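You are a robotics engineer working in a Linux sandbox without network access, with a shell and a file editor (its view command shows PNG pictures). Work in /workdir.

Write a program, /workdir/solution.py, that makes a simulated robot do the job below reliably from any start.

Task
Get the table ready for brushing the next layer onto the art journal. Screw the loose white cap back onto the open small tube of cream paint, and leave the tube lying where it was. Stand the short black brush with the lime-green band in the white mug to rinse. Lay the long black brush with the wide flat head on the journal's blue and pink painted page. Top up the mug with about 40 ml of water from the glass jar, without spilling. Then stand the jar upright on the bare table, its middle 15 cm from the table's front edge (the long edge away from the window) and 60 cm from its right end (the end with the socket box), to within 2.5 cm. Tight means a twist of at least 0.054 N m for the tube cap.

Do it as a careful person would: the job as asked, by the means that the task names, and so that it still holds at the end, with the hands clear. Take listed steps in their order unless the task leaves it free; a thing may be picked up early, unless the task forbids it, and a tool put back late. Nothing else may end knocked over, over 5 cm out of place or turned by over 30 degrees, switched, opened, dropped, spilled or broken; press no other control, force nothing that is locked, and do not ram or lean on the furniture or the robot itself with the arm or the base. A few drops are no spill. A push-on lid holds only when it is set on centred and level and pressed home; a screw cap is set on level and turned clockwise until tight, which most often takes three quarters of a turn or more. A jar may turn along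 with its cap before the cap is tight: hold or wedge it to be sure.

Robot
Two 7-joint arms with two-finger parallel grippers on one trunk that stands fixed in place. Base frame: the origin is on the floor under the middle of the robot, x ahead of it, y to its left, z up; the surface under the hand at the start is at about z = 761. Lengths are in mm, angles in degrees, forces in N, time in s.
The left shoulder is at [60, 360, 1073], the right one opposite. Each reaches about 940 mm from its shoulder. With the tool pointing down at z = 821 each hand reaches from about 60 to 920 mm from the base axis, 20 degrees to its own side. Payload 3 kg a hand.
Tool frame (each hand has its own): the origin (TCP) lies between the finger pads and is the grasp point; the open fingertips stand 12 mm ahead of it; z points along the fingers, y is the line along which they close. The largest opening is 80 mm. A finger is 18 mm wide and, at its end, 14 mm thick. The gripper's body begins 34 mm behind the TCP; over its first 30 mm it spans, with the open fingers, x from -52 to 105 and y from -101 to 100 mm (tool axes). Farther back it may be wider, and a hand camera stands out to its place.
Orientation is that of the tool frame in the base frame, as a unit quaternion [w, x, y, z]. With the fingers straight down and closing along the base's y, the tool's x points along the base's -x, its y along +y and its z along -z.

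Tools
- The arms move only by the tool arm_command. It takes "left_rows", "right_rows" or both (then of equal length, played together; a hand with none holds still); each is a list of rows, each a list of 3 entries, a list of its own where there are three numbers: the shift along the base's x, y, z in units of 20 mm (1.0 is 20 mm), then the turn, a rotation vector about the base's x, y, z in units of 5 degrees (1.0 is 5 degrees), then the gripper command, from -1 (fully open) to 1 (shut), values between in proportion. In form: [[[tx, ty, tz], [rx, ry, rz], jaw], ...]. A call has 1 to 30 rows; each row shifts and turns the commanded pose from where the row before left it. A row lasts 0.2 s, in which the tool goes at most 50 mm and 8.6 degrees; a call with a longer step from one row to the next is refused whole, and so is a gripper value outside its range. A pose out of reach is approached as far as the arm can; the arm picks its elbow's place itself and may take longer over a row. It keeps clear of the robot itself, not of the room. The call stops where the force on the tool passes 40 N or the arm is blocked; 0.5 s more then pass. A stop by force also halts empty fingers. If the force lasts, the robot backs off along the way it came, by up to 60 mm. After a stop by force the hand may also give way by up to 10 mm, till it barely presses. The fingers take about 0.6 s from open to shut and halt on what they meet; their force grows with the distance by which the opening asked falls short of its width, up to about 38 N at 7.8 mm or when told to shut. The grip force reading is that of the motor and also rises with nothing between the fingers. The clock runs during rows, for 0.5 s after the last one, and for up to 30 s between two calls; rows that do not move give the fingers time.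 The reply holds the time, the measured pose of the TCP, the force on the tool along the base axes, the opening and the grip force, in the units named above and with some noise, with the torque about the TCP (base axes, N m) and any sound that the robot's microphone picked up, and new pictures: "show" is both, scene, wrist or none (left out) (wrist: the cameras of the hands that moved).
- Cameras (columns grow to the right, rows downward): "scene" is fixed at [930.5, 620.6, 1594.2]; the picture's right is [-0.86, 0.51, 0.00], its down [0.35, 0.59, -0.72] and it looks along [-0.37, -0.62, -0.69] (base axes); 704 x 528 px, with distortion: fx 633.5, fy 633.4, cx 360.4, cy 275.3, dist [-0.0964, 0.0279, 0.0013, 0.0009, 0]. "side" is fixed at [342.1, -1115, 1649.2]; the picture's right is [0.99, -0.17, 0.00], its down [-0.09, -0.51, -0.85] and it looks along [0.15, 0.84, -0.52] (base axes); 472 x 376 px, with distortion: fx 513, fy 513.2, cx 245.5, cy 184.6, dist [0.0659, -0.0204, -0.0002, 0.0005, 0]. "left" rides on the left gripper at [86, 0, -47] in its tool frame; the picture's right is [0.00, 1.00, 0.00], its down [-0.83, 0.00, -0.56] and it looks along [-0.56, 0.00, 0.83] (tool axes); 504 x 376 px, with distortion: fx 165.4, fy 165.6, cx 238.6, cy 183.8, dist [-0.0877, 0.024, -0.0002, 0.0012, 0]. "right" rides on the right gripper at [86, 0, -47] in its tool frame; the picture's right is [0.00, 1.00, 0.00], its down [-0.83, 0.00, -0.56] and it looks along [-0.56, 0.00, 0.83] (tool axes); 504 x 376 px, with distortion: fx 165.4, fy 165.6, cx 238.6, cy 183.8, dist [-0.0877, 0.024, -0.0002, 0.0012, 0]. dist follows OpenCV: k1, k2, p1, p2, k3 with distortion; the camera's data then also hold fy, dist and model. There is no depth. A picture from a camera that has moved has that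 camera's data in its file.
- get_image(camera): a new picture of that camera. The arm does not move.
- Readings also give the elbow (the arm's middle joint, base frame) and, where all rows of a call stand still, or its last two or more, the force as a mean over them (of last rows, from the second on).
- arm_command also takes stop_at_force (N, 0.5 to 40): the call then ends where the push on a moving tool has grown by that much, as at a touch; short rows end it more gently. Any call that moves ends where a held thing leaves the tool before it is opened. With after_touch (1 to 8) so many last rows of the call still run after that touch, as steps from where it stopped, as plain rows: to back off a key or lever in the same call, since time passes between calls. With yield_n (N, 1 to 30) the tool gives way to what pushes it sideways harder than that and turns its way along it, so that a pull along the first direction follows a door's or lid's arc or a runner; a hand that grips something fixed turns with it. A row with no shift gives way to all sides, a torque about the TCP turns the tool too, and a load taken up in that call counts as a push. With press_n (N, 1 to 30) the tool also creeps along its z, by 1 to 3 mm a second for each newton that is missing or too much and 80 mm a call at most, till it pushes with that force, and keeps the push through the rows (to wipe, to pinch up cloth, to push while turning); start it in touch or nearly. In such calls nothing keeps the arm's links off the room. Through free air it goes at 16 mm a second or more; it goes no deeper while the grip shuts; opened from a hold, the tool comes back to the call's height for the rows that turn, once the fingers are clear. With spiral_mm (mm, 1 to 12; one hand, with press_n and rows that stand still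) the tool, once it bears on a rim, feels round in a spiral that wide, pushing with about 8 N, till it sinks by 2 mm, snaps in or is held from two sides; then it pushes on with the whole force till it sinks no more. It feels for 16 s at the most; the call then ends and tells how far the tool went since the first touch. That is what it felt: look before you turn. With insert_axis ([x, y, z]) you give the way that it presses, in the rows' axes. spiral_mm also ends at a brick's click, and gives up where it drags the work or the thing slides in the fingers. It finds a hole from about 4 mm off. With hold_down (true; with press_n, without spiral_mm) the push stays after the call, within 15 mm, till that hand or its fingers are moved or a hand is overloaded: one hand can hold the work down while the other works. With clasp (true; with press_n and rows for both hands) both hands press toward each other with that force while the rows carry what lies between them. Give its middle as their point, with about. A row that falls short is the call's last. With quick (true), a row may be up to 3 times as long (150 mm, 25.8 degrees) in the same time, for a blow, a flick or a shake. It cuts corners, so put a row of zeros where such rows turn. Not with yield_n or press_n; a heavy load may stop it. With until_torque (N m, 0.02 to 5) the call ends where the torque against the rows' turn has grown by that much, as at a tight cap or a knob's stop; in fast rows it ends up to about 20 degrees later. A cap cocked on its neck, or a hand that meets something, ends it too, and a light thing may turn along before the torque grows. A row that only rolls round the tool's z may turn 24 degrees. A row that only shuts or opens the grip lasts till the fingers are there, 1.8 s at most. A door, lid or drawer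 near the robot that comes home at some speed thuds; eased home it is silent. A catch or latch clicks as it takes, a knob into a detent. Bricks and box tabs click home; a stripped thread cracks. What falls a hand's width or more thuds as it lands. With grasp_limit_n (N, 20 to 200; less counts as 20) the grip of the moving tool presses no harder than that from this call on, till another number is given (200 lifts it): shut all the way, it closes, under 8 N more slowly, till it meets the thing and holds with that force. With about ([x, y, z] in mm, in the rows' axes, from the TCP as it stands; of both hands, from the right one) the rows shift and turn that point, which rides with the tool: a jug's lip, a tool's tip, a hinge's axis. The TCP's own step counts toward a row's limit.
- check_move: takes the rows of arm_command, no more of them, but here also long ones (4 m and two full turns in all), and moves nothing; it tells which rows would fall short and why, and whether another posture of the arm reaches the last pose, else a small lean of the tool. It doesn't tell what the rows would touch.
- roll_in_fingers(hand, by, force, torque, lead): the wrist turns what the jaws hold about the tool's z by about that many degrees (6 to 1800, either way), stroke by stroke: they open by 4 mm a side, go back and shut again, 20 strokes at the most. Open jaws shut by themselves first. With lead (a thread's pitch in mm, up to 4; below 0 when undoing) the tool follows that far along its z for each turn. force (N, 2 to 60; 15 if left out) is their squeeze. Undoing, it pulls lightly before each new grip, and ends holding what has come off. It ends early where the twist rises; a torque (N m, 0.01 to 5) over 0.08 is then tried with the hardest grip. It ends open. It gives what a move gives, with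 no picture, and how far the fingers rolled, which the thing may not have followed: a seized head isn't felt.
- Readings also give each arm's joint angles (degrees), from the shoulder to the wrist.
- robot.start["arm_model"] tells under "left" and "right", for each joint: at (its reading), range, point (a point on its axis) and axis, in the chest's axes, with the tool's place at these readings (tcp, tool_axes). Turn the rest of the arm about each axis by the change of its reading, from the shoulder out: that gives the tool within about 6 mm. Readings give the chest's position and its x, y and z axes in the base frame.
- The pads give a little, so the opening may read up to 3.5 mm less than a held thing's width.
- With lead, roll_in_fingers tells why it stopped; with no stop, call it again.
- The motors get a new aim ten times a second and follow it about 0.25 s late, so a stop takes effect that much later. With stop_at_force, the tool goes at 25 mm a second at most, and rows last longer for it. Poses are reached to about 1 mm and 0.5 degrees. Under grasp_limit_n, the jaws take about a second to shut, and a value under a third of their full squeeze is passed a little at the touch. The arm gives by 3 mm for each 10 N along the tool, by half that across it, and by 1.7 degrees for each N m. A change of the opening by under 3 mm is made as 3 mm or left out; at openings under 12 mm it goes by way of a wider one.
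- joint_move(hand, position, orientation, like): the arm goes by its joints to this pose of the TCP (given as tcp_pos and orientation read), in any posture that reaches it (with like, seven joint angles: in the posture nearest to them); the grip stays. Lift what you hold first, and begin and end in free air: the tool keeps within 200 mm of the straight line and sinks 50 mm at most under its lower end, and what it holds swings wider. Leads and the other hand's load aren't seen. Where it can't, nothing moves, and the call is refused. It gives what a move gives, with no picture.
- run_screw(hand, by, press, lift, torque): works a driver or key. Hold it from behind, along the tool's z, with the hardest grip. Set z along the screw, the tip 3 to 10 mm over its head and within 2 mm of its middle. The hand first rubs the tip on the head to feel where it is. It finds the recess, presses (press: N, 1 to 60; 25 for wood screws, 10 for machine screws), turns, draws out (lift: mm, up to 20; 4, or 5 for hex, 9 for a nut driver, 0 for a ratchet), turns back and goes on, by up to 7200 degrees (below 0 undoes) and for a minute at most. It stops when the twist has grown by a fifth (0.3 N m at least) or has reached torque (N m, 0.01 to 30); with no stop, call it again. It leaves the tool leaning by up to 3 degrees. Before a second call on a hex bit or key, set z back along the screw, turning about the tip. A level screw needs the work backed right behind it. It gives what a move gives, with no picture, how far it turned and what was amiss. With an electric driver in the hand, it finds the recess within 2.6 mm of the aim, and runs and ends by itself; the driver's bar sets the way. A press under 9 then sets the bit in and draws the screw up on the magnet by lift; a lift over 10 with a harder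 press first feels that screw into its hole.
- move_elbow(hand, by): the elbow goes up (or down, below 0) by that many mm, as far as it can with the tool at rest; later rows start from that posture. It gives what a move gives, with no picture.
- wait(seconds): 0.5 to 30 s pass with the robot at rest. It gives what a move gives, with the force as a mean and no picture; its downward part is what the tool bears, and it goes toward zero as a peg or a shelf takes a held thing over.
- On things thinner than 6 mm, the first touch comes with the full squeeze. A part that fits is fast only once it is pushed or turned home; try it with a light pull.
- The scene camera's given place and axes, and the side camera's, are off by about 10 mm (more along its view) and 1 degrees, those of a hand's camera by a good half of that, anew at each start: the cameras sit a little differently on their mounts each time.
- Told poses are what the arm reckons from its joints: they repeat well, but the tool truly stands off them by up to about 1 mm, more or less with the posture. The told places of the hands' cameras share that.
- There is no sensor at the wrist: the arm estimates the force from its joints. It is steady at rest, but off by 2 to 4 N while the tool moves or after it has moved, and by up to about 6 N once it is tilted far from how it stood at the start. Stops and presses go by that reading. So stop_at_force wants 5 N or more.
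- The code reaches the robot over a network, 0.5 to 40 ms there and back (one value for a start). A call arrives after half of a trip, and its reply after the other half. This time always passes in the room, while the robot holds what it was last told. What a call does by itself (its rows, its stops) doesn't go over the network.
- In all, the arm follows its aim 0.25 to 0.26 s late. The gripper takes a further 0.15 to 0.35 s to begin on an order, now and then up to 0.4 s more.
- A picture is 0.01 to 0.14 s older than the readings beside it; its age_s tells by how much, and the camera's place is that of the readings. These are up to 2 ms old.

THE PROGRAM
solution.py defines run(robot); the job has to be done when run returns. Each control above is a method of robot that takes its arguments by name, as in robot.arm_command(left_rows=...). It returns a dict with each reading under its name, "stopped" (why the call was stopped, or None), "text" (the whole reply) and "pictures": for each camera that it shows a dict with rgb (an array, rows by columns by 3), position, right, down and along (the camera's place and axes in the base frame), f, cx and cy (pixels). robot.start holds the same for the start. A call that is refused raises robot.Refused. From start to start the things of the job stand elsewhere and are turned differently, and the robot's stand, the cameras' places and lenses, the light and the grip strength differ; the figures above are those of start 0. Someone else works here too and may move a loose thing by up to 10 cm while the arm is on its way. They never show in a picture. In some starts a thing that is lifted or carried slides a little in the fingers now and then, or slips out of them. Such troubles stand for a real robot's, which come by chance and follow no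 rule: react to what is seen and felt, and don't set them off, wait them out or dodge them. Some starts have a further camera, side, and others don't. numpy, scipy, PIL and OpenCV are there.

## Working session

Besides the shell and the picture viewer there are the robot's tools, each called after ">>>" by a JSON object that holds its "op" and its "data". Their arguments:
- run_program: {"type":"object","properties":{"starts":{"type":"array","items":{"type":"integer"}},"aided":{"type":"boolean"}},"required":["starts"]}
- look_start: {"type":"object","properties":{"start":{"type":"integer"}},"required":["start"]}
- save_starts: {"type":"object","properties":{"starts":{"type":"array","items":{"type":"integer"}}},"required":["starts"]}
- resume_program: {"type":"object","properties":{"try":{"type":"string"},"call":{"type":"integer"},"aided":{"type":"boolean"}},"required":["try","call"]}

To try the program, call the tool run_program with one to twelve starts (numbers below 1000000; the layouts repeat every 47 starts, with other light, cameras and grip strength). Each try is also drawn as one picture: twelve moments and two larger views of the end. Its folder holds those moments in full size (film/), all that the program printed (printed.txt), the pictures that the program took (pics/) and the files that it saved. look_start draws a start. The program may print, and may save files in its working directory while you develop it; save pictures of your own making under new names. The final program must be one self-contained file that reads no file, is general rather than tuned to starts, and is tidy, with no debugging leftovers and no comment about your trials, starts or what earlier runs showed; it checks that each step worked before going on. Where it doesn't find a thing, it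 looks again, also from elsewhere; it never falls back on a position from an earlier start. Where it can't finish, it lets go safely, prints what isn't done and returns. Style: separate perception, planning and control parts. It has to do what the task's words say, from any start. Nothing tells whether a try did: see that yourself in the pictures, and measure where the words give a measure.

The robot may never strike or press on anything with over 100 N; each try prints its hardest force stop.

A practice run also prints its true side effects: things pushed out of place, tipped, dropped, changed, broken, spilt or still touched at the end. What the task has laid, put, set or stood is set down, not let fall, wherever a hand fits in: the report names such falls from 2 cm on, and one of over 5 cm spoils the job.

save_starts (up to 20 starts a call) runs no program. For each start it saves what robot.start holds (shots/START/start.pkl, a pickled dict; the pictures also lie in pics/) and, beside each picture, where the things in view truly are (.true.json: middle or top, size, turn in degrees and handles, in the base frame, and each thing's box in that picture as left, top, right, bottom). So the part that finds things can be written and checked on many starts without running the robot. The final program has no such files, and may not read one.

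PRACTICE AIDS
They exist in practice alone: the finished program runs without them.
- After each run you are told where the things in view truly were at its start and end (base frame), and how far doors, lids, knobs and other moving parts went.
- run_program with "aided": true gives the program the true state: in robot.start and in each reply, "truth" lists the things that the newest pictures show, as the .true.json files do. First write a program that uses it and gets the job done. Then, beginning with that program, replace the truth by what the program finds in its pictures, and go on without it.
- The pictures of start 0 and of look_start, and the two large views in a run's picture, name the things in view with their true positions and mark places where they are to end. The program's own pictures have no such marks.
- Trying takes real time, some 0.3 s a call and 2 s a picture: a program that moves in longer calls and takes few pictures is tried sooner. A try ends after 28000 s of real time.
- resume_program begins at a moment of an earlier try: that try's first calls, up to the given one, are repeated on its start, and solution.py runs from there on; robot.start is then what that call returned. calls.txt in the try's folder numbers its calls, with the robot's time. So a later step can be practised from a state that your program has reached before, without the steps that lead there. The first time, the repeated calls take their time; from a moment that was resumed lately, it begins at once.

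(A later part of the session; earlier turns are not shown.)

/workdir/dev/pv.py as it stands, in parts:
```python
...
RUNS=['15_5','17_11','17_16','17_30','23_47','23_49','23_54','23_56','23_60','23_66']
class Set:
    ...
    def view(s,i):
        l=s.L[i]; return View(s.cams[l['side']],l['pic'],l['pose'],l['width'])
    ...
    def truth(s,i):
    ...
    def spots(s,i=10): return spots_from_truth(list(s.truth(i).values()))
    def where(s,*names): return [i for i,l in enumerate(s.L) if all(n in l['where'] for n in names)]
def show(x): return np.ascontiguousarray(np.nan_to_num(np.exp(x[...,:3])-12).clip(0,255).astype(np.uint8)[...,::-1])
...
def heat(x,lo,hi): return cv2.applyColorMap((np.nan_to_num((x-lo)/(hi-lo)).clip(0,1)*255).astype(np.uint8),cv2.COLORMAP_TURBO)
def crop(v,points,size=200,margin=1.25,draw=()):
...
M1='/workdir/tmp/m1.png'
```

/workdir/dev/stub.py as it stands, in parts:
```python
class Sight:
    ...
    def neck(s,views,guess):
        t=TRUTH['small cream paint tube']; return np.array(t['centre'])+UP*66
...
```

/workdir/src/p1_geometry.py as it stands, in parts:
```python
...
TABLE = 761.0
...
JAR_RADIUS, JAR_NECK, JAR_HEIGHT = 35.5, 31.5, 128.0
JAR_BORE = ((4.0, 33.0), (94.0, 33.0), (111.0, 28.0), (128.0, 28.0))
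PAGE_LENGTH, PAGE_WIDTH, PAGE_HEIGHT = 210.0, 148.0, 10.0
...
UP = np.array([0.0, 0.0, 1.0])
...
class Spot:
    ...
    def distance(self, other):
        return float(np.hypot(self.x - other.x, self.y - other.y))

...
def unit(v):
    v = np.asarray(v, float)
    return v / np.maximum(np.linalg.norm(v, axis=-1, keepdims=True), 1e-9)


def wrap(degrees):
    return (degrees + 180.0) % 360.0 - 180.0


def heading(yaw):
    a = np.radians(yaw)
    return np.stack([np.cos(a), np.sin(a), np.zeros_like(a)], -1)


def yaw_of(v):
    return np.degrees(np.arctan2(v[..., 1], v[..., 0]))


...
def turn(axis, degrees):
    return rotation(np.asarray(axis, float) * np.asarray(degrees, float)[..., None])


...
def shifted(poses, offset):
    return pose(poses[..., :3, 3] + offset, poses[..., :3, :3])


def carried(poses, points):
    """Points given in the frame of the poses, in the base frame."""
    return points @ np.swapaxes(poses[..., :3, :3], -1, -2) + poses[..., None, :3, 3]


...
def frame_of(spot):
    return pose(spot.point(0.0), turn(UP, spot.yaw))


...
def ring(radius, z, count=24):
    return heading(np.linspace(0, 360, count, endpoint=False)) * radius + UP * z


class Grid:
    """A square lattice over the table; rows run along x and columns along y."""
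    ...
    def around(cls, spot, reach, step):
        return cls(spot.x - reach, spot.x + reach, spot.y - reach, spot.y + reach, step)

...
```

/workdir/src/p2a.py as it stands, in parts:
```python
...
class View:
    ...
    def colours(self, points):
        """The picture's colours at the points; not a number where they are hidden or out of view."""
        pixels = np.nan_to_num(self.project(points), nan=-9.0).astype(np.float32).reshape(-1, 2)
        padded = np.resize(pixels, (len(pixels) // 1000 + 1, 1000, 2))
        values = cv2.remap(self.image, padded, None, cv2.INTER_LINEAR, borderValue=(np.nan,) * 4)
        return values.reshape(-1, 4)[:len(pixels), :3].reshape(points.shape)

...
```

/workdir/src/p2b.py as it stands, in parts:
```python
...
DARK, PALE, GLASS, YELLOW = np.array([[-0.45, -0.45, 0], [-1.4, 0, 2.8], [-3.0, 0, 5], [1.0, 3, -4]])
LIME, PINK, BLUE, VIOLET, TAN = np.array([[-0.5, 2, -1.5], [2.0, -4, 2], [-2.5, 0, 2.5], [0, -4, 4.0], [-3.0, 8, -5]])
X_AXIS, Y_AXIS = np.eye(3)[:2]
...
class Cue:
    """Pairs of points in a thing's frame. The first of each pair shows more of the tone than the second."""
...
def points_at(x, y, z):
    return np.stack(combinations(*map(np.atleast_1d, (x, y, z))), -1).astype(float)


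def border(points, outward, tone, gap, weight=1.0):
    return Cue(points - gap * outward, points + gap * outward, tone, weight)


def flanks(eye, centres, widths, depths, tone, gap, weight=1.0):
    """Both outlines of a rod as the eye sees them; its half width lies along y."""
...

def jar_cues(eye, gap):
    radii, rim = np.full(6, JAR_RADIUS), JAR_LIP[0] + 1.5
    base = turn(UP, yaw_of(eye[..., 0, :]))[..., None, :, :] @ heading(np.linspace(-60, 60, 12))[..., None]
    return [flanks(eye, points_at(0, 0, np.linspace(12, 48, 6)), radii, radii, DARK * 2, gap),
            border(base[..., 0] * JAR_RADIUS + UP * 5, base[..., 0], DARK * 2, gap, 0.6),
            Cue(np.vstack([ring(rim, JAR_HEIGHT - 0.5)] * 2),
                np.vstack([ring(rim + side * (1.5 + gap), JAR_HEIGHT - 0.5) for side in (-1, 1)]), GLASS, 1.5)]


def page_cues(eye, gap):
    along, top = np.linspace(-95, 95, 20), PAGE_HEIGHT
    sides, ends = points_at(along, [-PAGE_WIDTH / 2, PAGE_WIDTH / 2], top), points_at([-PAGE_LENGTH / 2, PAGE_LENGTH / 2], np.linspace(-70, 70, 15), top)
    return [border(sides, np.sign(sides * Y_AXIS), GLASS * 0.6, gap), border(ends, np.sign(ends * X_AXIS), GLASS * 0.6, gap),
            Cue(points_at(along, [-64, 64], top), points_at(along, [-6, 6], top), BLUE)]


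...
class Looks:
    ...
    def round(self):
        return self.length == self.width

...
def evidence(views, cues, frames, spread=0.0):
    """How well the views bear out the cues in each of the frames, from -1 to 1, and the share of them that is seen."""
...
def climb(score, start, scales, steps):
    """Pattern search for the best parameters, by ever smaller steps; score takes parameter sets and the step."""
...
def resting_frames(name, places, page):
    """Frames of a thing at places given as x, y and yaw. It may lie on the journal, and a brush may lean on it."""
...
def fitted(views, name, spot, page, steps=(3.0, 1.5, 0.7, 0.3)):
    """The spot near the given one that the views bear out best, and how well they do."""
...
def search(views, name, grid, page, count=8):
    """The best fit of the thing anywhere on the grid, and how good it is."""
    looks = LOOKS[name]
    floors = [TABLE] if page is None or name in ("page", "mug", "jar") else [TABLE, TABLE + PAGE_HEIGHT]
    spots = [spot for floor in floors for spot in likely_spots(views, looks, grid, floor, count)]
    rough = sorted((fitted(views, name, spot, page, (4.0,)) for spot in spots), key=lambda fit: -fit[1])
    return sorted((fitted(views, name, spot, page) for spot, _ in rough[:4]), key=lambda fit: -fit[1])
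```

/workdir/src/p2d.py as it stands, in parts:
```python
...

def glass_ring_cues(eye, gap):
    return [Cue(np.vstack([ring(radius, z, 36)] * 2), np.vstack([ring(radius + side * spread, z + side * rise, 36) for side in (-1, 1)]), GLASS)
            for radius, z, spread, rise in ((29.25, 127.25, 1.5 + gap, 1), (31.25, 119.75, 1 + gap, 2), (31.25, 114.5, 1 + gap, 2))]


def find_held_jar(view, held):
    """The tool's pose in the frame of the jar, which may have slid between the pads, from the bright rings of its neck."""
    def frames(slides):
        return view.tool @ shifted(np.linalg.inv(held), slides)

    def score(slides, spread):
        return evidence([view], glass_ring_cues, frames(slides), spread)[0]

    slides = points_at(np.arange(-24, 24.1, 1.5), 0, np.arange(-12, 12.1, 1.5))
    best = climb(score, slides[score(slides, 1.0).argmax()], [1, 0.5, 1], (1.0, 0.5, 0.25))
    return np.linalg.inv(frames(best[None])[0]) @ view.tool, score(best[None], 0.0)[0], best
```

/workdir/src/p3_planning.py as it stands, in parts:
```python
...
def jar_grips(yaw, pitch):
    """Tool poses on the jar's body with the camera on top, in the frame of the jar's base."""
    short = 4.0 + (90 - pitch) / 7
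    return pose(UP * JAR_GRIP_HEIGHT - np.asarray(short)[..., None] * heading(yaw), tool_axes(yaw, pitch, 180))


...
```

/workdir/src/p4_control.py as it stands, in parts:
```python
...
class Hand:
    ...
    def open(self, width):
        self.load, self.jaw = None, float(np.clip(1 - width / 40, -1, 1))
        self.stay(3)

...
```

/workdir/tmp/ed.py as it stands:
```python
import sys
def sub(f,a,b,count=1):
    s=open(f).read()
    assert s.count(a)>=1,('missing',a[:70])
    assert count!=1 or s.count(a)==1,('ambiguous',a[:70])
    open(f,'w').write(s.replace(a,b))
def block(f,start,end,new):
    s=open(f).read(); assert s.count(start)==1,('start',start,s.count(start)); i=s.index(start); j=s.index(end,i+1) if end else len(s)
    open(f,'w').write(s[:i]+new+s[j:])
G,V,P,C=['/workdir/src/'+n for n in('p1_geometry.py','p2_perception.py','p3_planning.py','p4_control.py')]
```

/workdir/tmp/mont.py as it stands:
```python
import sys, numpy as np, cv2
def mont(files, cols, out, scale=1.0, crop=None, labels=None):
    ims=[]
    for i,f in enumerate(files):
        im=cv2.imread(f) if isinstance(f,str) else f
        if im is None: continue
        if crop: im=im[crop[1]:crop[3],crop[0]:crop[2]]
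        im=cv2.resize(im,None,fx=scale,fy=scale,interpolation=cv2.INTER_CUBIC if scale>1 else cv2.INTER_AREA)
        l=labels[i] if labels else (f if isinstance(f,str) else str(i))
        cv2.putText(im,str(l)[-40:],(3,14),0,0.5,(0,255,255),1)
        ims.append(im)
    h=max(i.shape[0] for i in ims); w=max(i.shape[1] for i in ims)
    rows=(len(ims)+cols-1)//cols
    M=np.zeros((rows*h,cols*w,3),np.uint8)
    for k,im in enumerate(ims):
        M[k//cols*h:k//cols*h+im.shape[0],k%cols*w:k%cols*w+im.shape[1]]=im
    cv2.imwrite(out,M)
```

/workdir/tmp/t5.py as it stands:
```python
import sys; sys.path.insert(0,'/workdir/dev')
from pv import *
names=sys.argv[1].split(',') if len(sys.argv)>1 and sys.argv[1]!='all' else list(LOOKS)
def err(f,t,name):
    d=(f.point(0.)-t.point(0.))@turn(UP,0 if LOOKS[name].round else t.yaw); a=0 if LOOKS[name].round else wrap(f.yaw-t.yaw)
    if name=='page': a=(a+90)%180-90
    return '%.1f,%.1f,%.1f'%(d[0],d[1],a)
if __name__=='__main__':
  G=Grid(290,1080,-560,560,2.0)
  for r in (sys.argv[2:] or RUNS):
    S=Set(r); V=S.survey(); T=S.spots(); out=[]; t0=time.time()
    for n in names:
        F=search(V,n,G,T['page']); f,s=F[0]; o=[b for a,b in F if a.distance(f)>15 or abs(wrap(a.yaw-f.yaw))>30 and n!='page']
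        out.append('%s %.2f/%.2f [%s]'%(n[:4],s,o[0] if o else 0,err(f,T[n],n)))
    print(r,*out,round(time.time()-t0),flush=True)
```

View /workdir/tmp/m1.png

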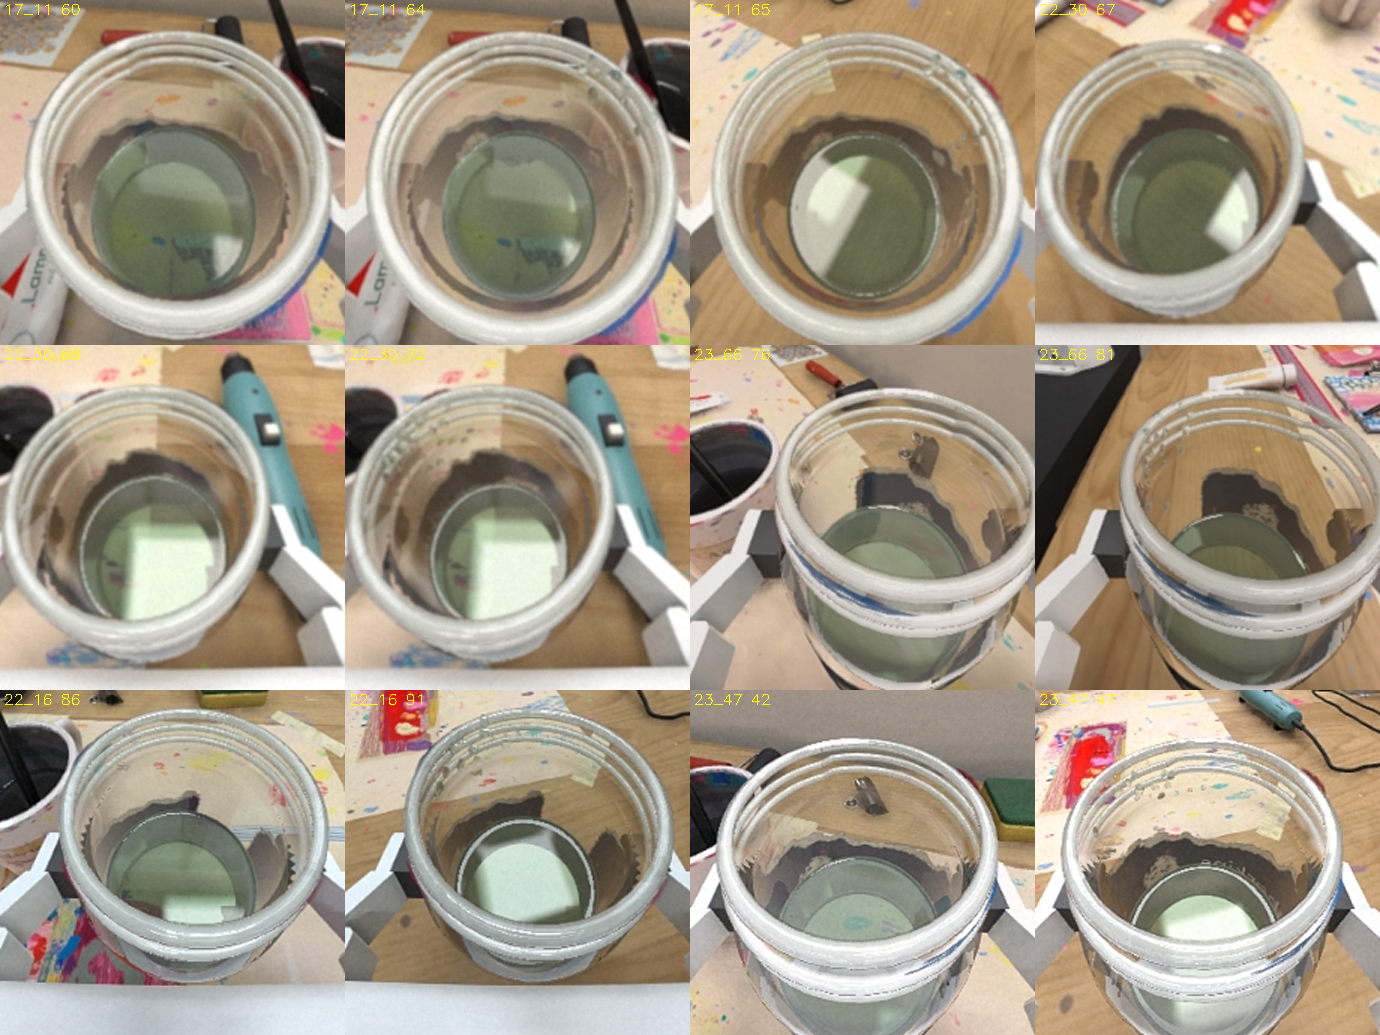

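```bash
cd /workdir && python - <<'E'
import sys; sys.path.insert(0,'/workdir/tmp')
from ed import *
block('/workdir/src/p2d.py','def glass_ring_cues',None,'''def glass_ring_cues(eye, gap):
    cues = []
    for radius, z, thickness in JAR_RINGS:
        centres = ring(radius, z, 36)
        outward = unit(np.cross(np.cross(UP, centres), centres - eye))
        more, less = (np.concatenate([centres + outward * offset, centres - outward * offset], -2)
                      for offset in (max(thickness - gap, 0), thickness + gap))
        cues.append(Cue(more, less, GLASS))
    return cues


def find_held_jar(view, held):
    """The tool's pose in the frame of the jar, which may have slid between the pads, from the bright rings of its neck."""
    def frames(slides):
        return view.tool @ shifted(np.linalg.inv(held), slides)

    def score(slides, spread):
        return evidence([view], glass_ring_cues, frames(slides), spread)[0]

    slides = points_at(np.arange(-24, 24.1, 1.5), 0, np.arange(-12, 12.1, 1.5))
    best = climb(score, slides[score(slides, 1.0).argmax()], [1, 0.5, 1], (1.0, 0.5, 0.25))
    return np.linalg.inv(frames(best[None])[0]) @ view.tool, score(best[None], 0.0)[0], best


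def water_level(view, jar):
    """How high the green water stands in the jar, given its frame, and how clear the water's outline is."""
    outward = ring(1, 0, 72)

    def score(shifts, _=None):
        edge = carried(jar, shifts * [0, 0, 1])[:, None] + shifts[:, None] * [1, 1, 0] + outward * WATER_RADIUS
        gap = 1.2 * np.linalg.norm(edge - view.centre, axis=-1, keepdims=True) / view.matrix[0, 0]
        across = gap * unit(np.cross(np.cross(UP, outward), view.centre - edge))
        inner, outer = (colours[..., 1] - colours[..., ::2].max(-1) for colours in (view.colours(edge + side * across) for side in (-1, 1)))
        hidden = np.zeros(inner.shape, bool)
        eye, local = (carried(np.linalg.inv(jar), points) for points in (view.centre[None], edge))
        for radius, z, thickness in JAR_RINGS:
            crossing = local + (eye - local) * ((z - local[..., 2:]) / (eye[:, 2] - local[..., 2:]))
            hidden |= np.abs(np.linalg.norm(crossing[..., :2], axis=-1) - radius) < thickness + 3
        support = np.where(hidden, np.nan, np.tanh(6 * (inner - outer)) * np.tanh(25 * inner).clip(0))
        return np.nansum(support, 1) / (np.isfinite(support).sum(1) + 8) - 0.02 * (shifts[:, :2] ** 2).sum(1)

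    shifts = points_at([-1.2, 0, 1.2], [-1.2, 0, 1.2], np.arange(25, 95.1, 1))
    best = climb(score, shifts[score(shifts).argmax()], [0.5, 0.5, 1], (0.8, 0.4, 0.2, 0.1))
    return best, score(best[None])[0]
''')
sub(G,"JAR_BORE = (","JAR_RINGS = ((29.5, 127.0, 2.0), (31.25, 119.75, 1.8), (31.25, 114.5, 1.8))\nWATER_RADIUS = 33.0\nJAR_BORE = (")
E
cat > tmp/t13.py <<'E'
import sys; sys.path.insert(0,'/workdir/dev')
from pv import *
import pv
warnings.simplefilter('ignore')
D=[]
for r in RUNS+['22_16','22_30']:
    S=Set(r); ii=[i for i,l in enumerate(S.L) if l['where'][-1]=='pour_and_set_jar']
    if len(ii)<3: continue
    tool=S.L[ii[0]]['pose']; pitch=min([76,83,90],key=lambda p:abs(p-np.degrees(np.arccos(-tool[2,2])))); held=jar_grips(0.,float(pitch))
    for i in ii+[ii[-1]+1]:
        v=S.view(i); h,s,b=find_held_jar(v,held); D.append((r,pitch,i,v,held,h,s,b,S.truth(i)['water jar']['centre']))
pickle.dump(D,open('tmp/held.pkl','wb'))
for r,p,i,v,held,h,s,b,t in D[::4]+D[-12:-8]: print(r,p,i,round(s,2),b,carried(v.tool@np.linalg.inv(h),UP[None]*64)[0]-t)
from scipy.optimize import minimize
def tot(x):
    pv.JAR_RINGS=x.reshape(3,3); return -np.mean([evidence([v],glass_ring_cues,(v.tool@np.linalg.inv(h))[None])[0][0] for r,p,i,v,held,h,s,b,t in D if abs(b[2])<3])
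x=np.ravel(JAR_RINGS); print(tot(x)); o=minimize(tot,x,method='Powell',options=dict(maxfev=500)); print(o.x,o.fun)
E
python tmp/t13.py
```

```text
15_5 90 57 0.45 [-1.75  0.62  1.  ] [ 1.34 -0.55 -1.75]
17_11 76 59 0.38 [0.5  0.38 0.75] [ 0.77  0.39 -0.98]
17_30 76 107 0.39 [-3.75  1.75  0.75] [ 1.56 -1.73 -1.48]
23_47 90 41 0.46 [-1.    1.    0.25] [ 1.48 -0.94 -1.  ]
23_54 90 44 0.5 [0.5  1.62 0.5 ] [ 1.1  -2.1   0.89]
23_56 83 55 0.56 [ 0.   -0.25 -0.5 ] [-0.38 -0.62 -0.37]
23_60 90 41 0.6 [ 0.    1.12 -1.25] [-0.61 -1.   -0.1 ]
23_66 90 75 0.51 [-2.   1.  -0.5] [ 0.28 -0.84 -2.08]
22_16 76 85 0.43 [-1.    0.12  1.  ] [ 0.75  0.09 -0.6 ]
22_30 76 67 0.38 [-3.25  1.75  1.25] [ 1.44 -1.96 -1.86]
23_66 90 75 0.51 [-2.   1.  -0.5] [ 0.28 -0.84 -2.08]
23_66 90 76 0.5 [-2.    1.12 -1.  ] [ 0.12 -1.86 -1.6 ]
23_66 90 80 0.53 [-1.75  1.   -1.  ] [ 0.63 -1.47 -1.36]
23_66 90 81 0.51 [-1.75  1.12 -1.5 ] [ 0.62 -1.04 -1.35]
-0.4454018696433244
[ 29.18 127.61   1.42  31.95 119.69   1.07  30.9  114.66   1.43] -0.5486962537886342
```

```bash
cd /workdir && python - <<'E'
import sys; sys.path.insert(0,'/workdir/tmp')
from ed import *
sub(G,"((29.5, 127.0, 2.0), (31.25, 119.75, 1.8), (31.25, 114.5, 1.8))","((29.3, 126.6, 1.5), (31.6, 118.8, 1.2), (31.1, 113.7, 1.4))")
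block('/workdir/src/p2b.py','def jar_cues','def page_cues','''def glass_ring_cues(eye, gap):
    """The bright rings of the jar's rim and thread."""
    cues = []
    for radius, z, thickness in JAR_RINGS:
        centres = ring(radius, z, 32)
        outward = unit(np.cross(np.cross(UP, centres), centres - eye))
        more, less = (np.concatenate([centres + outward * offset, centres - outward * offset], -2)
                      for offset in (max(thickness - gap, 0), thickness + gap))
        cues.append(Cue(more, less, GLASS, 1.5 if z == JAR_RINGS[0][1] else 0.5))
    return cues


def jar_cues(eye, gap):
    radii = np.full(6, JAR_RADIUS)
    base = turn(UP, yaw_of(eye[..., 0, :]))[..., None, :, :] @ heading(np.linspace(-60, 60, 12))[..., None]
    return [flanks(eye, points_at(0, 0, np.linspace(12, 48, 6)), radii, radii, DARK * 2, gap),
            border(base[..., 0] * JAR_RADIUS + UP * 5, base[..., 0], DARK * 2, gap, 0.6)] + glass_ring_cues(eye, gap)


''')
block('/workdir/src/p2d.py','def glass_ring_cues','def find_held_jar','')
E
cat > tmp/t13.py <<'E'
import sys; sys.path.insert(0,'/workdir/dev')
from pv import *
import pv
warnings.simplefilter('ignore')
if len(sys.argv)>1: pv.WATER_RADIUS=float(sys.argv[1])
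for r in RUNS+['22_16','22_30']:
    S=Set(r); ii=[i for i,l in enumerate(S.L) if l['where'][-1]=='pour_and_set_jar']
    if len(ii)<3: continue
    tool=S.L[ii[0]]['pose']; pitch=min([76,83,90],key=lambda p:abs(p-np.degrees(np.arccos(-tool[2,2])))); held=jar_grips(0.,float(pitch)); out=[r,pitch]
    T=S.spots(ii[0]-1)['jar']
    for i in (ii[0]-2,ii[0]-1):
        v=S.view(i); J,s=fitted([v],'jar',T,None); b,q=water_level(v,shifted(frame_of(J),UP*TABLE)); out.append('(%.1f,%.1f %.2f) %.1f %.2f'%(J.x-T.x,J.y-T.y,s,b[2],q))
    for i in ii+[ii[-1]+1]:
        v=S.view(i); h,s,b=find_held_jar(v,held); b,q=water_level(v,v.tool@np.linalg.inv(h)); out.append('| %.2f %.1f[%.1f,%.1f] %.2f'%(s,b[2],b[0],b[1],q))
    print(*out)
E
python tmp/t13.py; python tmp/t5.py jar
```

```text
15_5 90 (1.5,-1.1 0.45) 73.6 0.16 (1.5,-1.2 0.48) 72.4 0.10 | 0.78 74.3[0.2,0.3] 0.35 | 0.79 74.4[-0.1,0.4] 0.34 | 0.78 54.0[0.2,0.4] 0.30 | 0.56 52.3[0.1,0.0] 0.15
17_11 76 (0.0,-0.7 0.47) 66.3 0.12 (0.4,-0.7 0.57) 64.4 0.10 | 0.67 65.3[-0.3,0.3] 0.25 | 0.73 64.0[0.0,0.9] 0.36 | 0.68 57.9[0.6,0.0] 0.21 | 0.63 33.5[-0.5,-0.1] 0.05
17_30 76 (0.0,-2.3 0.52) 96.9 0.03 (0.3,-2.7 0.45) 61.5 0.04 | 0.51 60.2[-0.4,0.1] 0.17 | 0.45 19.0[-0.1,0.0] 0.09 | 0.43 49.2[-0.1,-0.1] 0.05 | 0.46 49.5[-0.3,0.3] 0.09
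23_47 90 (1.5,0.0 0.55) 57.0 0.13 (0.8,-0.3 0.56) 57.7 0.05 | 0.77 57.4[-0.3,0.5] 0.28 | 0.75 57.3[-0.2,0.5] 0.31 | 0.75 50.2[-0.1,0.3] 0.29 | 0.51 45.4[-0.1,0.3] 0.09
23_54 90 (1.5,-1.2 0.58) 71.1 0.19 (2.9,-1.2 0.52) 69.6 0.11 | 0.73 70.5[-0.2,-0.1] 0.32 | 0.70 70.2[0.0,0.1] 0.32 | 0.76 53.9[0.1,-0.2] 0.21 | 0.75 53.6[0.5,-0.1] 0.17
23_56 83 (0.3,0.3 0.53) 62.7 0.16 (0.3,-0.4 0.57) 59.8 0.07 | 0.82 60.3[0.1,-0.1] 0.26 | 0.81 60.4[-0.2,0.1] 0.27 | 0.79 51.9[0.1,-0.1] 0.26 | 0.80 50.8[0.5,0.0] 0.24
23_60 90 (-0.3,-0.4 0.45) 66.6 0.22 (0.0,-0.8 0.50) 63.5 0.13 | 0.81 64.8[-0.4,-0.2] 0.24 | 0.73 62.5[-0.9,-0.5] 0.15 | 0.72 50.7[-0.4,-0.5] 0.15 | 0.63 50.5[-0.2,-0.8] 0.14
23_66 90 (0.4,-1.5 0.53) 56.0 0.11 (0.4,-1.5 0.46) 56.7 0.06 | 0.76 56.8[-0.1,0.0] 0.25 | 0.73 56.9[-0.3,0.4] 0.24 | 0.73 50.6[-0.1,-0.2] 0.26 | 0.70 49.5[-0.4,-0.1] 0.21
22_16 76 (1.2,0.0 0.58) 58.1 0.13 (1.9,-0.4 0.58) 59.8 0.08 | 0.77 59.4[0.2,0.2] 0.34 | 0.61 58.7[0.4,0.1] 0.23 | 0.60 51.3[0.1,0.2] 0.22 | 0.54 51.4[-0.1,0.6] 0.18
22_30 76 (0.7,-1.9 0.52) 95.0 0.02 (0.8,-2.6 0.45) 61.2 0.03 | 0.51 60.5[-0.1,0.1] 0.17 | 0.44 59.5[0.4,-0.2] 0.08 | 0.43 48.7[0.3,-0.1] 0.05 | 0.46 50.5[-0.4,-0.5] 0.10
15_5 jar 0.48/0.11 [0.7,0.9,0.0] 1
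17_11 jar 0.53/0.15 [1.2,0.2,0.0] 1
17_16 jar 0.56/0.13 [1.1,0.9,0.0] 1
17_30 jar 0.46/0.30 [0.8,0.9,0.0] 1
23_47 jar 0.55/0.17 [0.9,1.5,0.0] 1
23_49 jar 0.50/0.17 [1.2,0.5,0.0] 1
23_54 jar 0.53/0.16 [1.5,0.2,0.0] 1
23_56 jar 0.55/0.20 [-0.3,0.5,0.0] 1
23_60 jar 0.46/0.18 [-1.2,-1.8,0.0] 1
23_66 jar 0.56/0.11 [0.0,-1.3,0.0] 1
```

```bash
cd /workdir && cat > tmp/t15.py <<'E'
import sys; sys.path.insert(0,'/workdir/dev')
from pv import *
warnings.simplefilter('ignore')
ims=[];lab=[]
for r,p,i,z in [('22_30',76,72,49),('17_30',76,108,60),('17_11',76,65,57.5),('23_47',90,47,50),('23_60',90,42,64),('15_5',90,63,54),('22_16',76,90,51)]:
    S=Set(r); v=S.view(i); h,s,b=find_held_jar(v,jar_grips(0.,float(p))); J=v.tool@np.linalg.inv(h)
    a,R=np.meshgrid(np.arange(-180,180,1.),np.arange(43,20,-.25)); P=carried(J,heading(-a)*R[...,None]+z*UP); c=v.colours(P)
    im=show(c); im[40,::20]=(0,0,255)
    ims+=[im,heat(c[...,1]-c[...,0],-.2,.15),heat(c[...,1]-c[...,2],-.1,.35)]; lab+=[f'{r} {i}','g-r','g-b']
mont(ims,3,M1,1.25,None,lab)
E
python tmp/t15.py
```

```text
(no output)
```

View /workdir/tmp/m1.png

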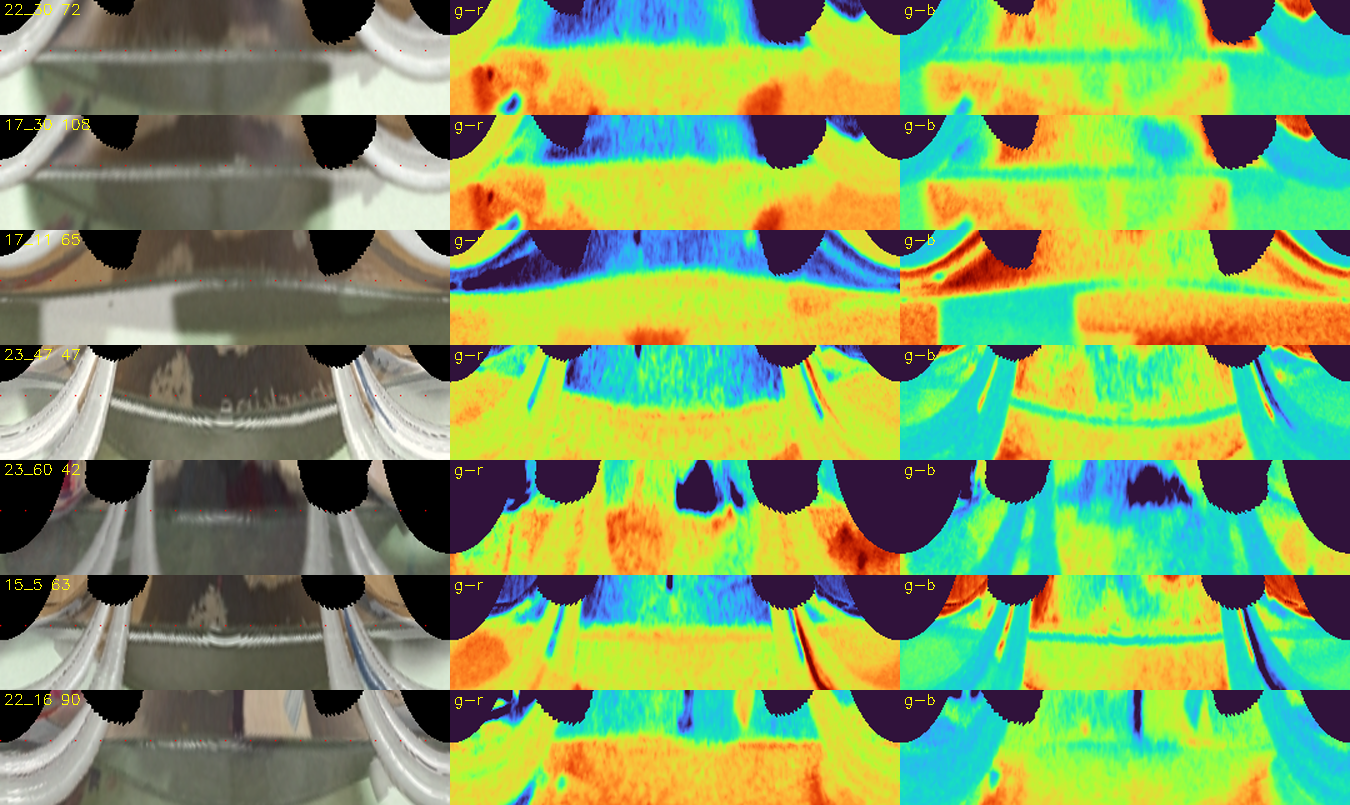

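```bash
cd /workdir && python - <<'E'
import sys; sys.path.insert(0,'/workdir/tmp')
from ed import *
f='/workdir/src/p2d.py'
sub(f,"inner, outer = (colours[..., 1] - colours[..., ::2].max(-1) for colours in (view.colours(edge + side * across) for side in (-1, 1)))","inner, outer = (view.colours(edge + side * across) @ GREEN for side in (-1, 1))")
sub(f,"np.tanh(6 * (inner - outer)) * np.tanh(25 * inner).clip(0))","np.tanh(inner.clip(-0.6, 0.4) - outer.clip(-1.2, 0.1)))")
sub(f,"gap = 1.2 *","gap = 1.5 *")
sub('/workdir/src/p2b.py',"LIME, PINK, BLUE, VIOLET, TAN = np.array([[-0.5, 2, -1.5],","GREEN, LIME, PINK, BLUE, VIOLET, TAN = np.array([[-6.0, 6, 0], [-0.5, 2, -1.5],")
E
python tmp/t13.py
```

```text
15_5 90 (1.5,-1.1 0.45) 75.0 0.39 (1.5,-1.2 0.48) 73.1 0.26 | 0.78 74.7[0.1,0.3] 0.42 | 0.79 75.7[-0.5,0.7] 0.42 | 0.78 54.7[-0.1,0.4] 0.41 | 0.56 54.8[-0.8,0.5] 0.40
17_11 76 (0.0,-0.7 0.47) 68.4 0.33 (0.4,-0.7 0.57) 65.0 0.28 | 0.67 65.5[-0.1,0.3] 0.41 | 0.73 64.9[-0.2,0.7] 0.46 | 0.68 57.1[1.6,0.6] 0.42 | 0.63 57.9[0.6,-1.6] 0.48
17_30 76 (0.0,-2.3 0.52) 89.9 0.44 (0.3,-2.7 0.45) 83.2 0.31 | 0.51 62.4[-0.3,0.3] 0.54 | 0.45 62.0[0.1,-0.3] 0.48 | 0.43 52.1[0.3,0.2] 0.46 | 0.46 52.7[-0.4,0.1] 0.51
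23_47 90 (1.5,0.0 0.55) 60.4 0.27 (0.8,-0.3 0.56) 19.5 0.29 | 0.77 57.9[-0.2,0.5] 0.37 | 0.75 58.0[-0.2,0.3] 0.38 | 0.75 51.0[-0.3,0.3] 0.37 | 0.51 46.1[-0.2,0.2] 0.21
23_54 90 (1.5,-1.2 0.58) 72.6 0.36 (2.9,-1.2 0.52) 69.9 0.27 | 0.73 71.5[-0.3,-0.2] 0.44 | 0.70 71.2[-0.2,-0.2] 0.42 | 0.76 54.5[0.0,-0.3] 0.34 | 0.75 55.0[0.2,-0.6] 0.40
23_56 83 (0.3,0.3 0.53) 83.0 0.33 (0.3,-0.4 0.57) 61.3 0.27 | 0.82 61.1[-0.1,-0.2] 0.32 | 0.81 61.0[0.0,-0.1] 0.30 | 0.79 52.8[-0.1,-0.2] 0.32 | 0.80 92.1[0.0,0.4] 0.37
23_60 90 (-0.3,-0.4 0.45) 78.4 0.40 (0.0,-0.8 0.50) 64.8 0.33 | 0.81 65.4[-0.5,-0.1] 0.33 | 0.73 64.4[0.1,0.2] 0.40 | 0.72 52.4[-0.2,-0.2] 0.37 | 0.63 52.8[-1.2,0.4] 0.38
23_66 90 (0.4,-1.5 0.53) 82.3 0.30 (0.4,-1.5 0.46) 84.4 0.21 | 0.76 57.6[-0.4,-0.2] 0.38 | 0.73 58.1[-0.7,-0.1] 0.36 | 0.73 51.6[-0.5,-0.1] 0.40 | 0.70 51.4[-0.7,-0.7] 0.47
22_16 76 (1.2,0.0 0.58) 60.4 0.31 (1.9,-0.4 0.58) 89.6 0.26 | 0.77 59.7[0.5,-0.1] 0.41 | 0.61 58.4[0.5,0.0] 0.38 | 0.60 52.2[0.0,0.4] 0.43 | 0.54 52.3[0.0,0.5] 0.58
22_30 76 (0.7,-1.9 0.52) 88.8 0.44 (0.8,-2.6 0.45) 82.7 0.32 | 0.51 62.6[-0.1,0.0] 0.54 | 0.44 61.9[0.2,0.1] 0.48 | 0.43 51.4[0.4,0.2] 0.45 | 0.46 52.0[-0.1,0.1] 0.50
```

```bash
cd /workdir && python - <<'E'
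import sys; sys.path.insert(0,'/workdir/tmp')
from ed import *
f='/workdir/src/p2d.py'
sub(f,"inner, outer = (view.colours(edge + side * across) @ GREEN for side in (-1, 1))","deep, inner, outer = (view.colours(edge + side * across) @ GREEN for side in (-3, -1, 1))")
sub(f,"np.tanh(inner.clip(-0.6, 0.4) - outer.clip(-1.2, 0.1)))","np.tanh(inner.clip(None, 0.4) - outer.clip(-1.0, 0.1)) * (1.2 + 3 * deep).clip(0, 1))")
sub(f,"np.arange(25, 95.1, 1)","np.arange(30, 88.1, 1)")
sub(f,"    return best, score(best[None])[0]\n","    return best, score(best[None])[0], score(shifts)[np.abs(shifts[:,2]-best[2])>7].max()\n")
sub('tmp/t13.py',"b,q=water_level(v,shifted(frame_of(J),UP*TABLE)); out.append('(%.1f,%.1f %.2f) %.1f %.2f'%(J.x-T.x,J.y-T.y,s,b[2],q))","b,q,w=water_level(v,shifted(frame_of(J),UP*TABLE)); out.append('%.1f %.2f/%.2f'%(b[2],q,w))")
sub('tmp/t13.py',"b,q=water_level(v,v.tool@np.linalg.inv(h)); out.append('| %.2f %.1f[%.1f,%.1f] %.2f'%(s,b[2],b[0],b[1],q))","b,q,w=water_level(v,v.tool@np.linalg.inv(h)); out.append('| %.1f[%.1f,%.1f] %.2f/%.2f'%(b[2],b[0],b[1],q,w))")
E
python tmp/t13.py
```

```text
15_5 90 75.2 0.39/0.26 73.1 0.26/0.21 | 74.7[0.1,0.3] 0.42/0.23 | 75.7[-0.5,0.7] 0.42/0.22 | 54.7[-0.1,0.4] 0.41/0.20 | 54.9[-0.8,0.5] 0.40/0.11
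17_11 76 68.4 0.33/0.26 65.0 0.28/0.19 | 65.5[-0.1,0.3] 0.41/0.25 | 64.9[-0.2,0.7] 0.46/0.24 | 57.1[1.6,0.6] 0.42/0.27 | 57.8[0.6,-1.6] 0.47/0.27
17_30 76 65.8 0.25/0.22 37.5 0.15/0.13 | 62.4[-0.3,0.3] 0.53/0.14 | 62.2[0.1,-0.3] 0.48/0.11 | 52.3[0.3,0.3] 0.45/0.18 | 52.9[-0.4,0.2] 0.51/0.18
23_47 90 60.2 0.27/0.23 24.0 0.27/0.21 | 57.9[-0.2,0.5] 0.37/0.17 | 58.0[-0.2,0.3] 0.38/0.16 | 51.0[-0.3,0.3] 0.37/0.14 | 46.1[-0.1,0.2] 0.21/0.02
23_54 90 72.6 0.36/0.28 71.0 0.26/0.18 | 71.5[-0.3,-0.2] 0.44/0.25 | 71.2[-0.2,-0.2] 0.42/0.22 | 54.5[0.0,-0.3] 0.34/0.18 | 55.0[0.2,-0.6] 0.40/0.13
23_56 83 79.9 0.32/0.25 61.2 0.26/0.20 | 61.1[-0.1,-0.2] 0.32/0.18 | 61.0[0.0,-0.1] 0.30/0.16 | 52.8[-0.1,-0.2] 0.32/0.14 | 51.7[-0.1,0.0] 0.36/0.08
23_60 90 78.4 0.39/0.34 64.8 0.31/0.24 | 65.4[-0.5,-0.1] 0.33/0.22 | 63.8[-0.7,-0.2] 0.35/0.15 | 52.7[-0.3,-0.3] 0.35/0.18 | 52.6[-0.8,0.2] 0.38/0.20
23_66 90 82.3 0.26/0.22 56.6 0.20/0.19 | 58.0[-0.7,-0.1] 0.38/0.18 | 58.1[-0.7,-0.1] 0.36/0.15 | 51.4[-0.3,-0.1] 0.39/0.12 | 51.2[-0.6,-0.6] 0.47/0.09
22_16 76 61.7 0.30/0.21 61.7 0.24/0.23 | 59.7[0.5,-0.1] 0.41/0.16 | 58.3[0.5,0.0] 0.38/0.15 | 52.2[0.0,0.4] 0.43/0.19 | 52.2[0.0,0.5] 0.57/0.12
22_30 76 64.6 0.26/0.23 36.5 0.16/0.13 | 62.4[-0.1,0.1] 0.53/0.13 | 62.0[0.2,0.0] 0.47/0.10 | 51.4[0.4,0.2] 0.45/0.19 | 52.0[-0.1,0.1] 0.50/0.20
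```

```bash
cd /workdir && cat > tmp/t16.py <<'E'
import sys; sys.path.insert(0,'/workdir/dev'); sys.path.insert(0,'/workdir/tmp')
from pv import *
from t5 import err
warnings.simplefilter('ignore')
def target(l):
    w=l['where']
    if w[-1]=='close_in':
        if w[-2]=='stand_short_brush': return 'mug'
        if w[-2]=='lay_long_brush': return 'page'
        if w[-2]=='fetch_brush': return 'short brush' if 'stand_short_brush' in w else 'long brush'
        if 'pour_and_set_jar' in w: return 'jar'
        return 'cap' if l['side']=='right' and 'shift_tube_home' not in w else 'tube'
    if w[-1]=='put_tube_home': return 'tube'
    if w[-1]=='lay_brush': return 'short brush' if 'stand_short_brush' in w else 'long brush'
    if w[-1]=='lay_long_brush': return 'long brush'
    if w[-1] in('pour','pour_and_set_jar'): return 'mug'
    if w[-1]=='put_jar_at_goal' and l['width']>78: return 'jar'
if __name__=='__main__':
  R={}
  for r in ['15_5','17_11','23_47','23_54','23_56','23_60','23_66','22_16','22_30']:
    S=Set(r); last=None;k=0
    for i,l in enumerate(S.L):
        n=target(l)
        if not n: continue
        key=(n,l['where'][-1][:12]); k=k+1 if key==last else 0; last=key
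        T=S.spots(i); v=S.view(i)
        if n not in T: continue
        t=T[n]; seen=evidence([v],LOOKS[n].cues,resting_frames(n,np.array([[t.x,t.y,t.yaw]]),T['page']))[1][0]
        f,s=fitted([v],n,t,T['page']); F=search([v],n,Grid.around(t,150,1.5),T['page'],5)
        o=[b for a,b in F if a.distance(f)>15 or abs(wrap(a.yaw-f.yaw))>30 and n!='page']; got=any(a.distance(f)<4 for a,b in F[:1])
        e=np.array(err(f,t,n).split(','),float)
        R.setdefault(key+(k%3,),[]).append((seen,s,o[0] if o else 0,got,*e))
  for key,a in sorted(R.items()):
    a=np.array(a); print(key,len(a),'seen %.2f'%a[:,0].min(),'score',np.sort(a[:,1])[[0,1%len(a),len(a)//2]],'false max %.2f'%a[:,2].max(),'margin %.2f'%(a[:,1]-a[:,2]).min(),'found',int(a[:,3].sum()),'err mean',a[:,4:].mean(0).round(1),'max',abs(a[:,4:]).max(0))
E
time python tmp/t16.py
```

```text
('cap', 'close_in', 0) 12 seen 1.00 score [0.82 0.83 0.88] false max 0.58 margin 0.28 found 12 err mean [1.6 0.3 0. ] max [2.3 1.8 0. ]
('cap', 'close_in', 1) 12 seen 1.00 score [0.72 0.74 0.76] false max 0.61 margin 0.14 found 12 err mean [0.8 0.7 0. ] max [1.5 2.6 0. ]
('cap', 'close_in', 2) 12 seen 1.00 score [0.62 0.63 0.67] false max 0.39 margin 0.25 found 12 err mean [0.9 0.9 0. ] max [1.5 2.9 0. ]
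('jar', 'close_in', 0) 10 seen 1.00 score [0.28 0.37 0.53] false max 0.28 margin 0.06 found 7 err mean [ 0.8 -0.2  0. ] max [2.2 2.3 0. ]
('jar', 'close_in', 1) 10 seen 1.00 score [0.45 0.45 0.53] false max 0.33 margin 0.14 found 5 err mean [ 0.9 -0.6  0. ] max [2.6 1.9 0. ]
('jar', 'close_in', 2) 10 seen 1.00 score [0.45 0.46 0.52] false max 0.20 margin 0.29 found 6 err mean [ 1.3 -1.   0. ] max [4.2 2.6 0. ]
('jar', 'put_jar_at_g', 0) 10 seen 1.00 score [0.31 0.32 0.46] false max 0.19 margin 0.20 found 6 err mean [ 0.7 -0.4  0. ] max [3.3 1.9 0. ]
('jar', 'put_jar_at_g', 1) 10 seen 0.90 score [0.31 0.34 0.51] false max 0.26 margin 0.19 found 1 err mean [ 0.5 -0.3  0. ] max [1.9 2.2 0. ]
('long brush', 'close_in', 0) 10 seen 0.91 score [0.59 0.59 0.73] false max 0.64 margin 0.09 found 10 err mean [-0.2 -0.4 -0.3] max [1.9 1.7 0.5]
('long brush', 'close_in', 1) 10 seen 1.00 score [0.67 0.7  0.72] false max 0.55 margin 0.15 found 10 err mean [ 0.2  0.2 -0.3] max [2.7 1.5 1. ]
('long brush', 'close_in', 2) 10 seen 0.78 score [0.44 0.48 0.59] false max 0.51 margin 0.03 found 10 err mean [ 0.6  0.4 -0.3] max [5.7 1.9 0.5]
('long brush', 'lay_brush', 0) 9 seen 1.00 score [0.51 0.58 0.67] false max 0.56 margin 0.01 found 8 err mean [0.5 0.7 0. ] max [3.2 1.3 0.5]
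('long brush', 'lay_long_bru', 0) 7 seen 0.51 score [0.52 0.53 0.56] false max 0.52 margin 0.11 found 3 err mean [ 0.6  0.7 -0.5] max [1.4 1.7 1. ]
('mug', 'close_in', 0) 9 seen 0.67 score [0.49 0.6  0.71] false max 0.82 margin -0.00 found 9 err mean [-0.3  0.3  0. ] max [2.6 4.5 0. ]
('mug', 'close_in', 1) 9 seen 0.00 score [0.   0.   0.11] false max 0.42 margin -0.42 found 2 err mean [0.7 1.2 0. ] max [3.7 3.3 0. ]
('mug', 'pour', 0) 9 seen 0.83 score [0.48 0.49 0.53] false max 0.55 margin -0.00 found 9 err mean [-0.2 -1.4  0. ] max [2.2 5.2 0. ]
('mug', 'pour', 1) 9 seen 0.93 score [0.48 0.51 0.53] false max 0.59 margin -0.02 found 9 err mean [ 0.1 -1.1  0. ] max [2.3 4.5 0. ]
('mug', 'pour', 2) 9 seen 0.93 score [0.47 0.5  0.55] false max 0.56 margin -0.01 found 9 err mean [ 0.3 -1.2  0. ] max [2.3 4.2 0. ]
('mug', 'pour_and_set', 0) 18 seen 0.00 score [0.   0.   0.59] false max 0.73 margin -0.45 found 15 err mean [ 0.2 -1.1  0. ] max [3.4 4.5 0. ]
('mug', 'pour_and_set', 1) 9 seen 0.93 score [0.51 0.52 0.58] false max 0.64 margin -0.01 found 9 err mean [ 0.2 -1.   0. ] max [2.7 4.5 0. ]
('page', 'close_in', 0) 9 seen 1.00 score [0.09 0.36 0.4 ] false max 0.46 margin -0.22 found 6 err mean [ 0.4  1.5 -0.1] max [1.9 6.  5.3]
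('page', 'close_in', 1) 9 seen 0.98 score [0.42 0.53 0.55] false max 0.52 margin 0.04 found 7 err mean [0.4 2.1 0.5] max [1.3 3.7 0.8]
('page', 'close_in', 2) 9 seen 0.65 score [0.51 0.61 0.63] false max 0.58 margin 0.06 found 5 err mean [0.4 2.4 0.4] max [1.1 3.5 0.6]
('short brush', 'close_in', 0) 13 seen 1.00 score [0.55 0.58 0.69] false max 0.48 margin 0.19 found 13 err mean [0.1 0.  0.1] max [2.2 1.5 0.7]
('short brush', 'close_in', 1) 13 seen 0.88 score [0.65 0.67 0.77] false max 0.49 margin 0.21 found 13 err mean [0.7 0.5 0.2] max [3.  1.5 0.7]
('short brush', 'close_in', 2) 13 seen 0.71 score [0.54 0.55 0.71] false max 0.55 margin 0.09 found 13 err mean [ 2.   0.9 -0. ] max [6.4 1.8 1.5]
('short brush', 'lay_brush', 0) 3 seen 1.00 score [0.71 0.73 0.73] false max 0.38 margin 0.36 found 3 err mean [0.8 0.9 0.2] max [1.2 1.8 0.4]
('tube', 'close_in', 0) 16 seen 1.00 score [0.39 0.48 0.77] false max 0.78 margin -0.40 found 16 err mean [-0.5 -0.7 -0.5] max [4.3 1.9 2.3]
('tube', 'close_in', 1) 16 seen 1.00 score [0.35 0.49 0.7 ] false max 0.73 margin -0.38 found 15 err mean [-0.4 -0.3 -1.1] max [12.8  2.9  3.6]
('tube', 'close_in', 2) 16 seen 1.00 score [0.34 0.51 0.59] false max 0.64 margin -0.30 found 16 err mean [-0.1 -0.9 -0.4] max [12.   2.7  2.1]
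('tube', 'put_tube_hom', 0) 11 seen 1.00 score [0.27 0.29 0.64] false max 0.74 margin -0.31 found 7 err mean [-1.7  0.2  0.8] max [12.3  0.9  3.8]
real	1m12.433s
user	1m11.842s
sys	0m0.504s
```

```bash
cd /workdir && cat > tmp/t17.py <<'E'
import sys; sys.path.insert(0,'/workdir/dev'); sys.path.insert(0,'/workdir/tmp')
from pv import *
from t16 import target
warnings.simplefilter('ignore')
ims=[];lab=[]
for r in ['15_5','17_11','23_47','23_54','23_56','23_60','23_66','22_16','22_30']:
    S=Set(r)
    for i,l in enumerate(S.L):
        n=target(l)
        if n not in('page','tube','jar'): continue
        T=S.spots(i); v=S.view(i); t=T[n]; f,s=fitted([v],n,t,T['page'])
        if s<{'page':.38,'tube':.5,'jar':.33}[n]:
            s2=fitted([v],n,replace(t,yaw=t.yaw+180),T['page'])[1]
            print(r,i,n,l['where'][-1],round(s,2),round(s2,2))
            if n=='tube' and s2>.55: continue
            fr=resting_frames(n,np.array([[t.x,t.y,t.yaw]]),T['page']); cs=LOOKS[n].cues(carried(np.linalg.inv(fr),v.centre[None]),2.)
            P=np.vstack([carried(fr,c.more).reshape(-1,3) for c in cs]); ims.append(crop(v,P,330,1.3,[(P,(0,255,0))])); lab.append(f'{r} {i} {s:.2f}')
mont(ims[:8],4,M1,1,None,lab)
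E
python tmp/t17.py
```

```text
15_5 64 jar put_jar_at_goal 0.31 0.31
17_11 33 tube close_in 0.39 0.78
17_11 34 tube close_in 0.49 0.71
17_11 36 tube put_tube_home 0.46 0.59
17_11 56 jar close_in 0.28 0.28
23_47 48 jar put_jar_at_goal 0.32 0.32
23_54 36 page close_in 0.09 0.09
23_56 33 tube close_in 0.48 0.76
23_56 34 tube close_in 0.35 0.73
23_56 35 tube close_in 0.34 0.63
23_56 36 tube put_tube_home 0.36 0.64
22_16 49 tube put_tube_home 0.27 0.58
22_16 78 page close_in 0.36 0.36
22_30 38 tube put_tube_home 0.29 0.58
22_30 53 page close_in 0.36 0.36
22_30 62 jar put_jar_at_goal 0.33 0.33
22_30 75 jar put_jar_at_goal 0.31 0.31
```

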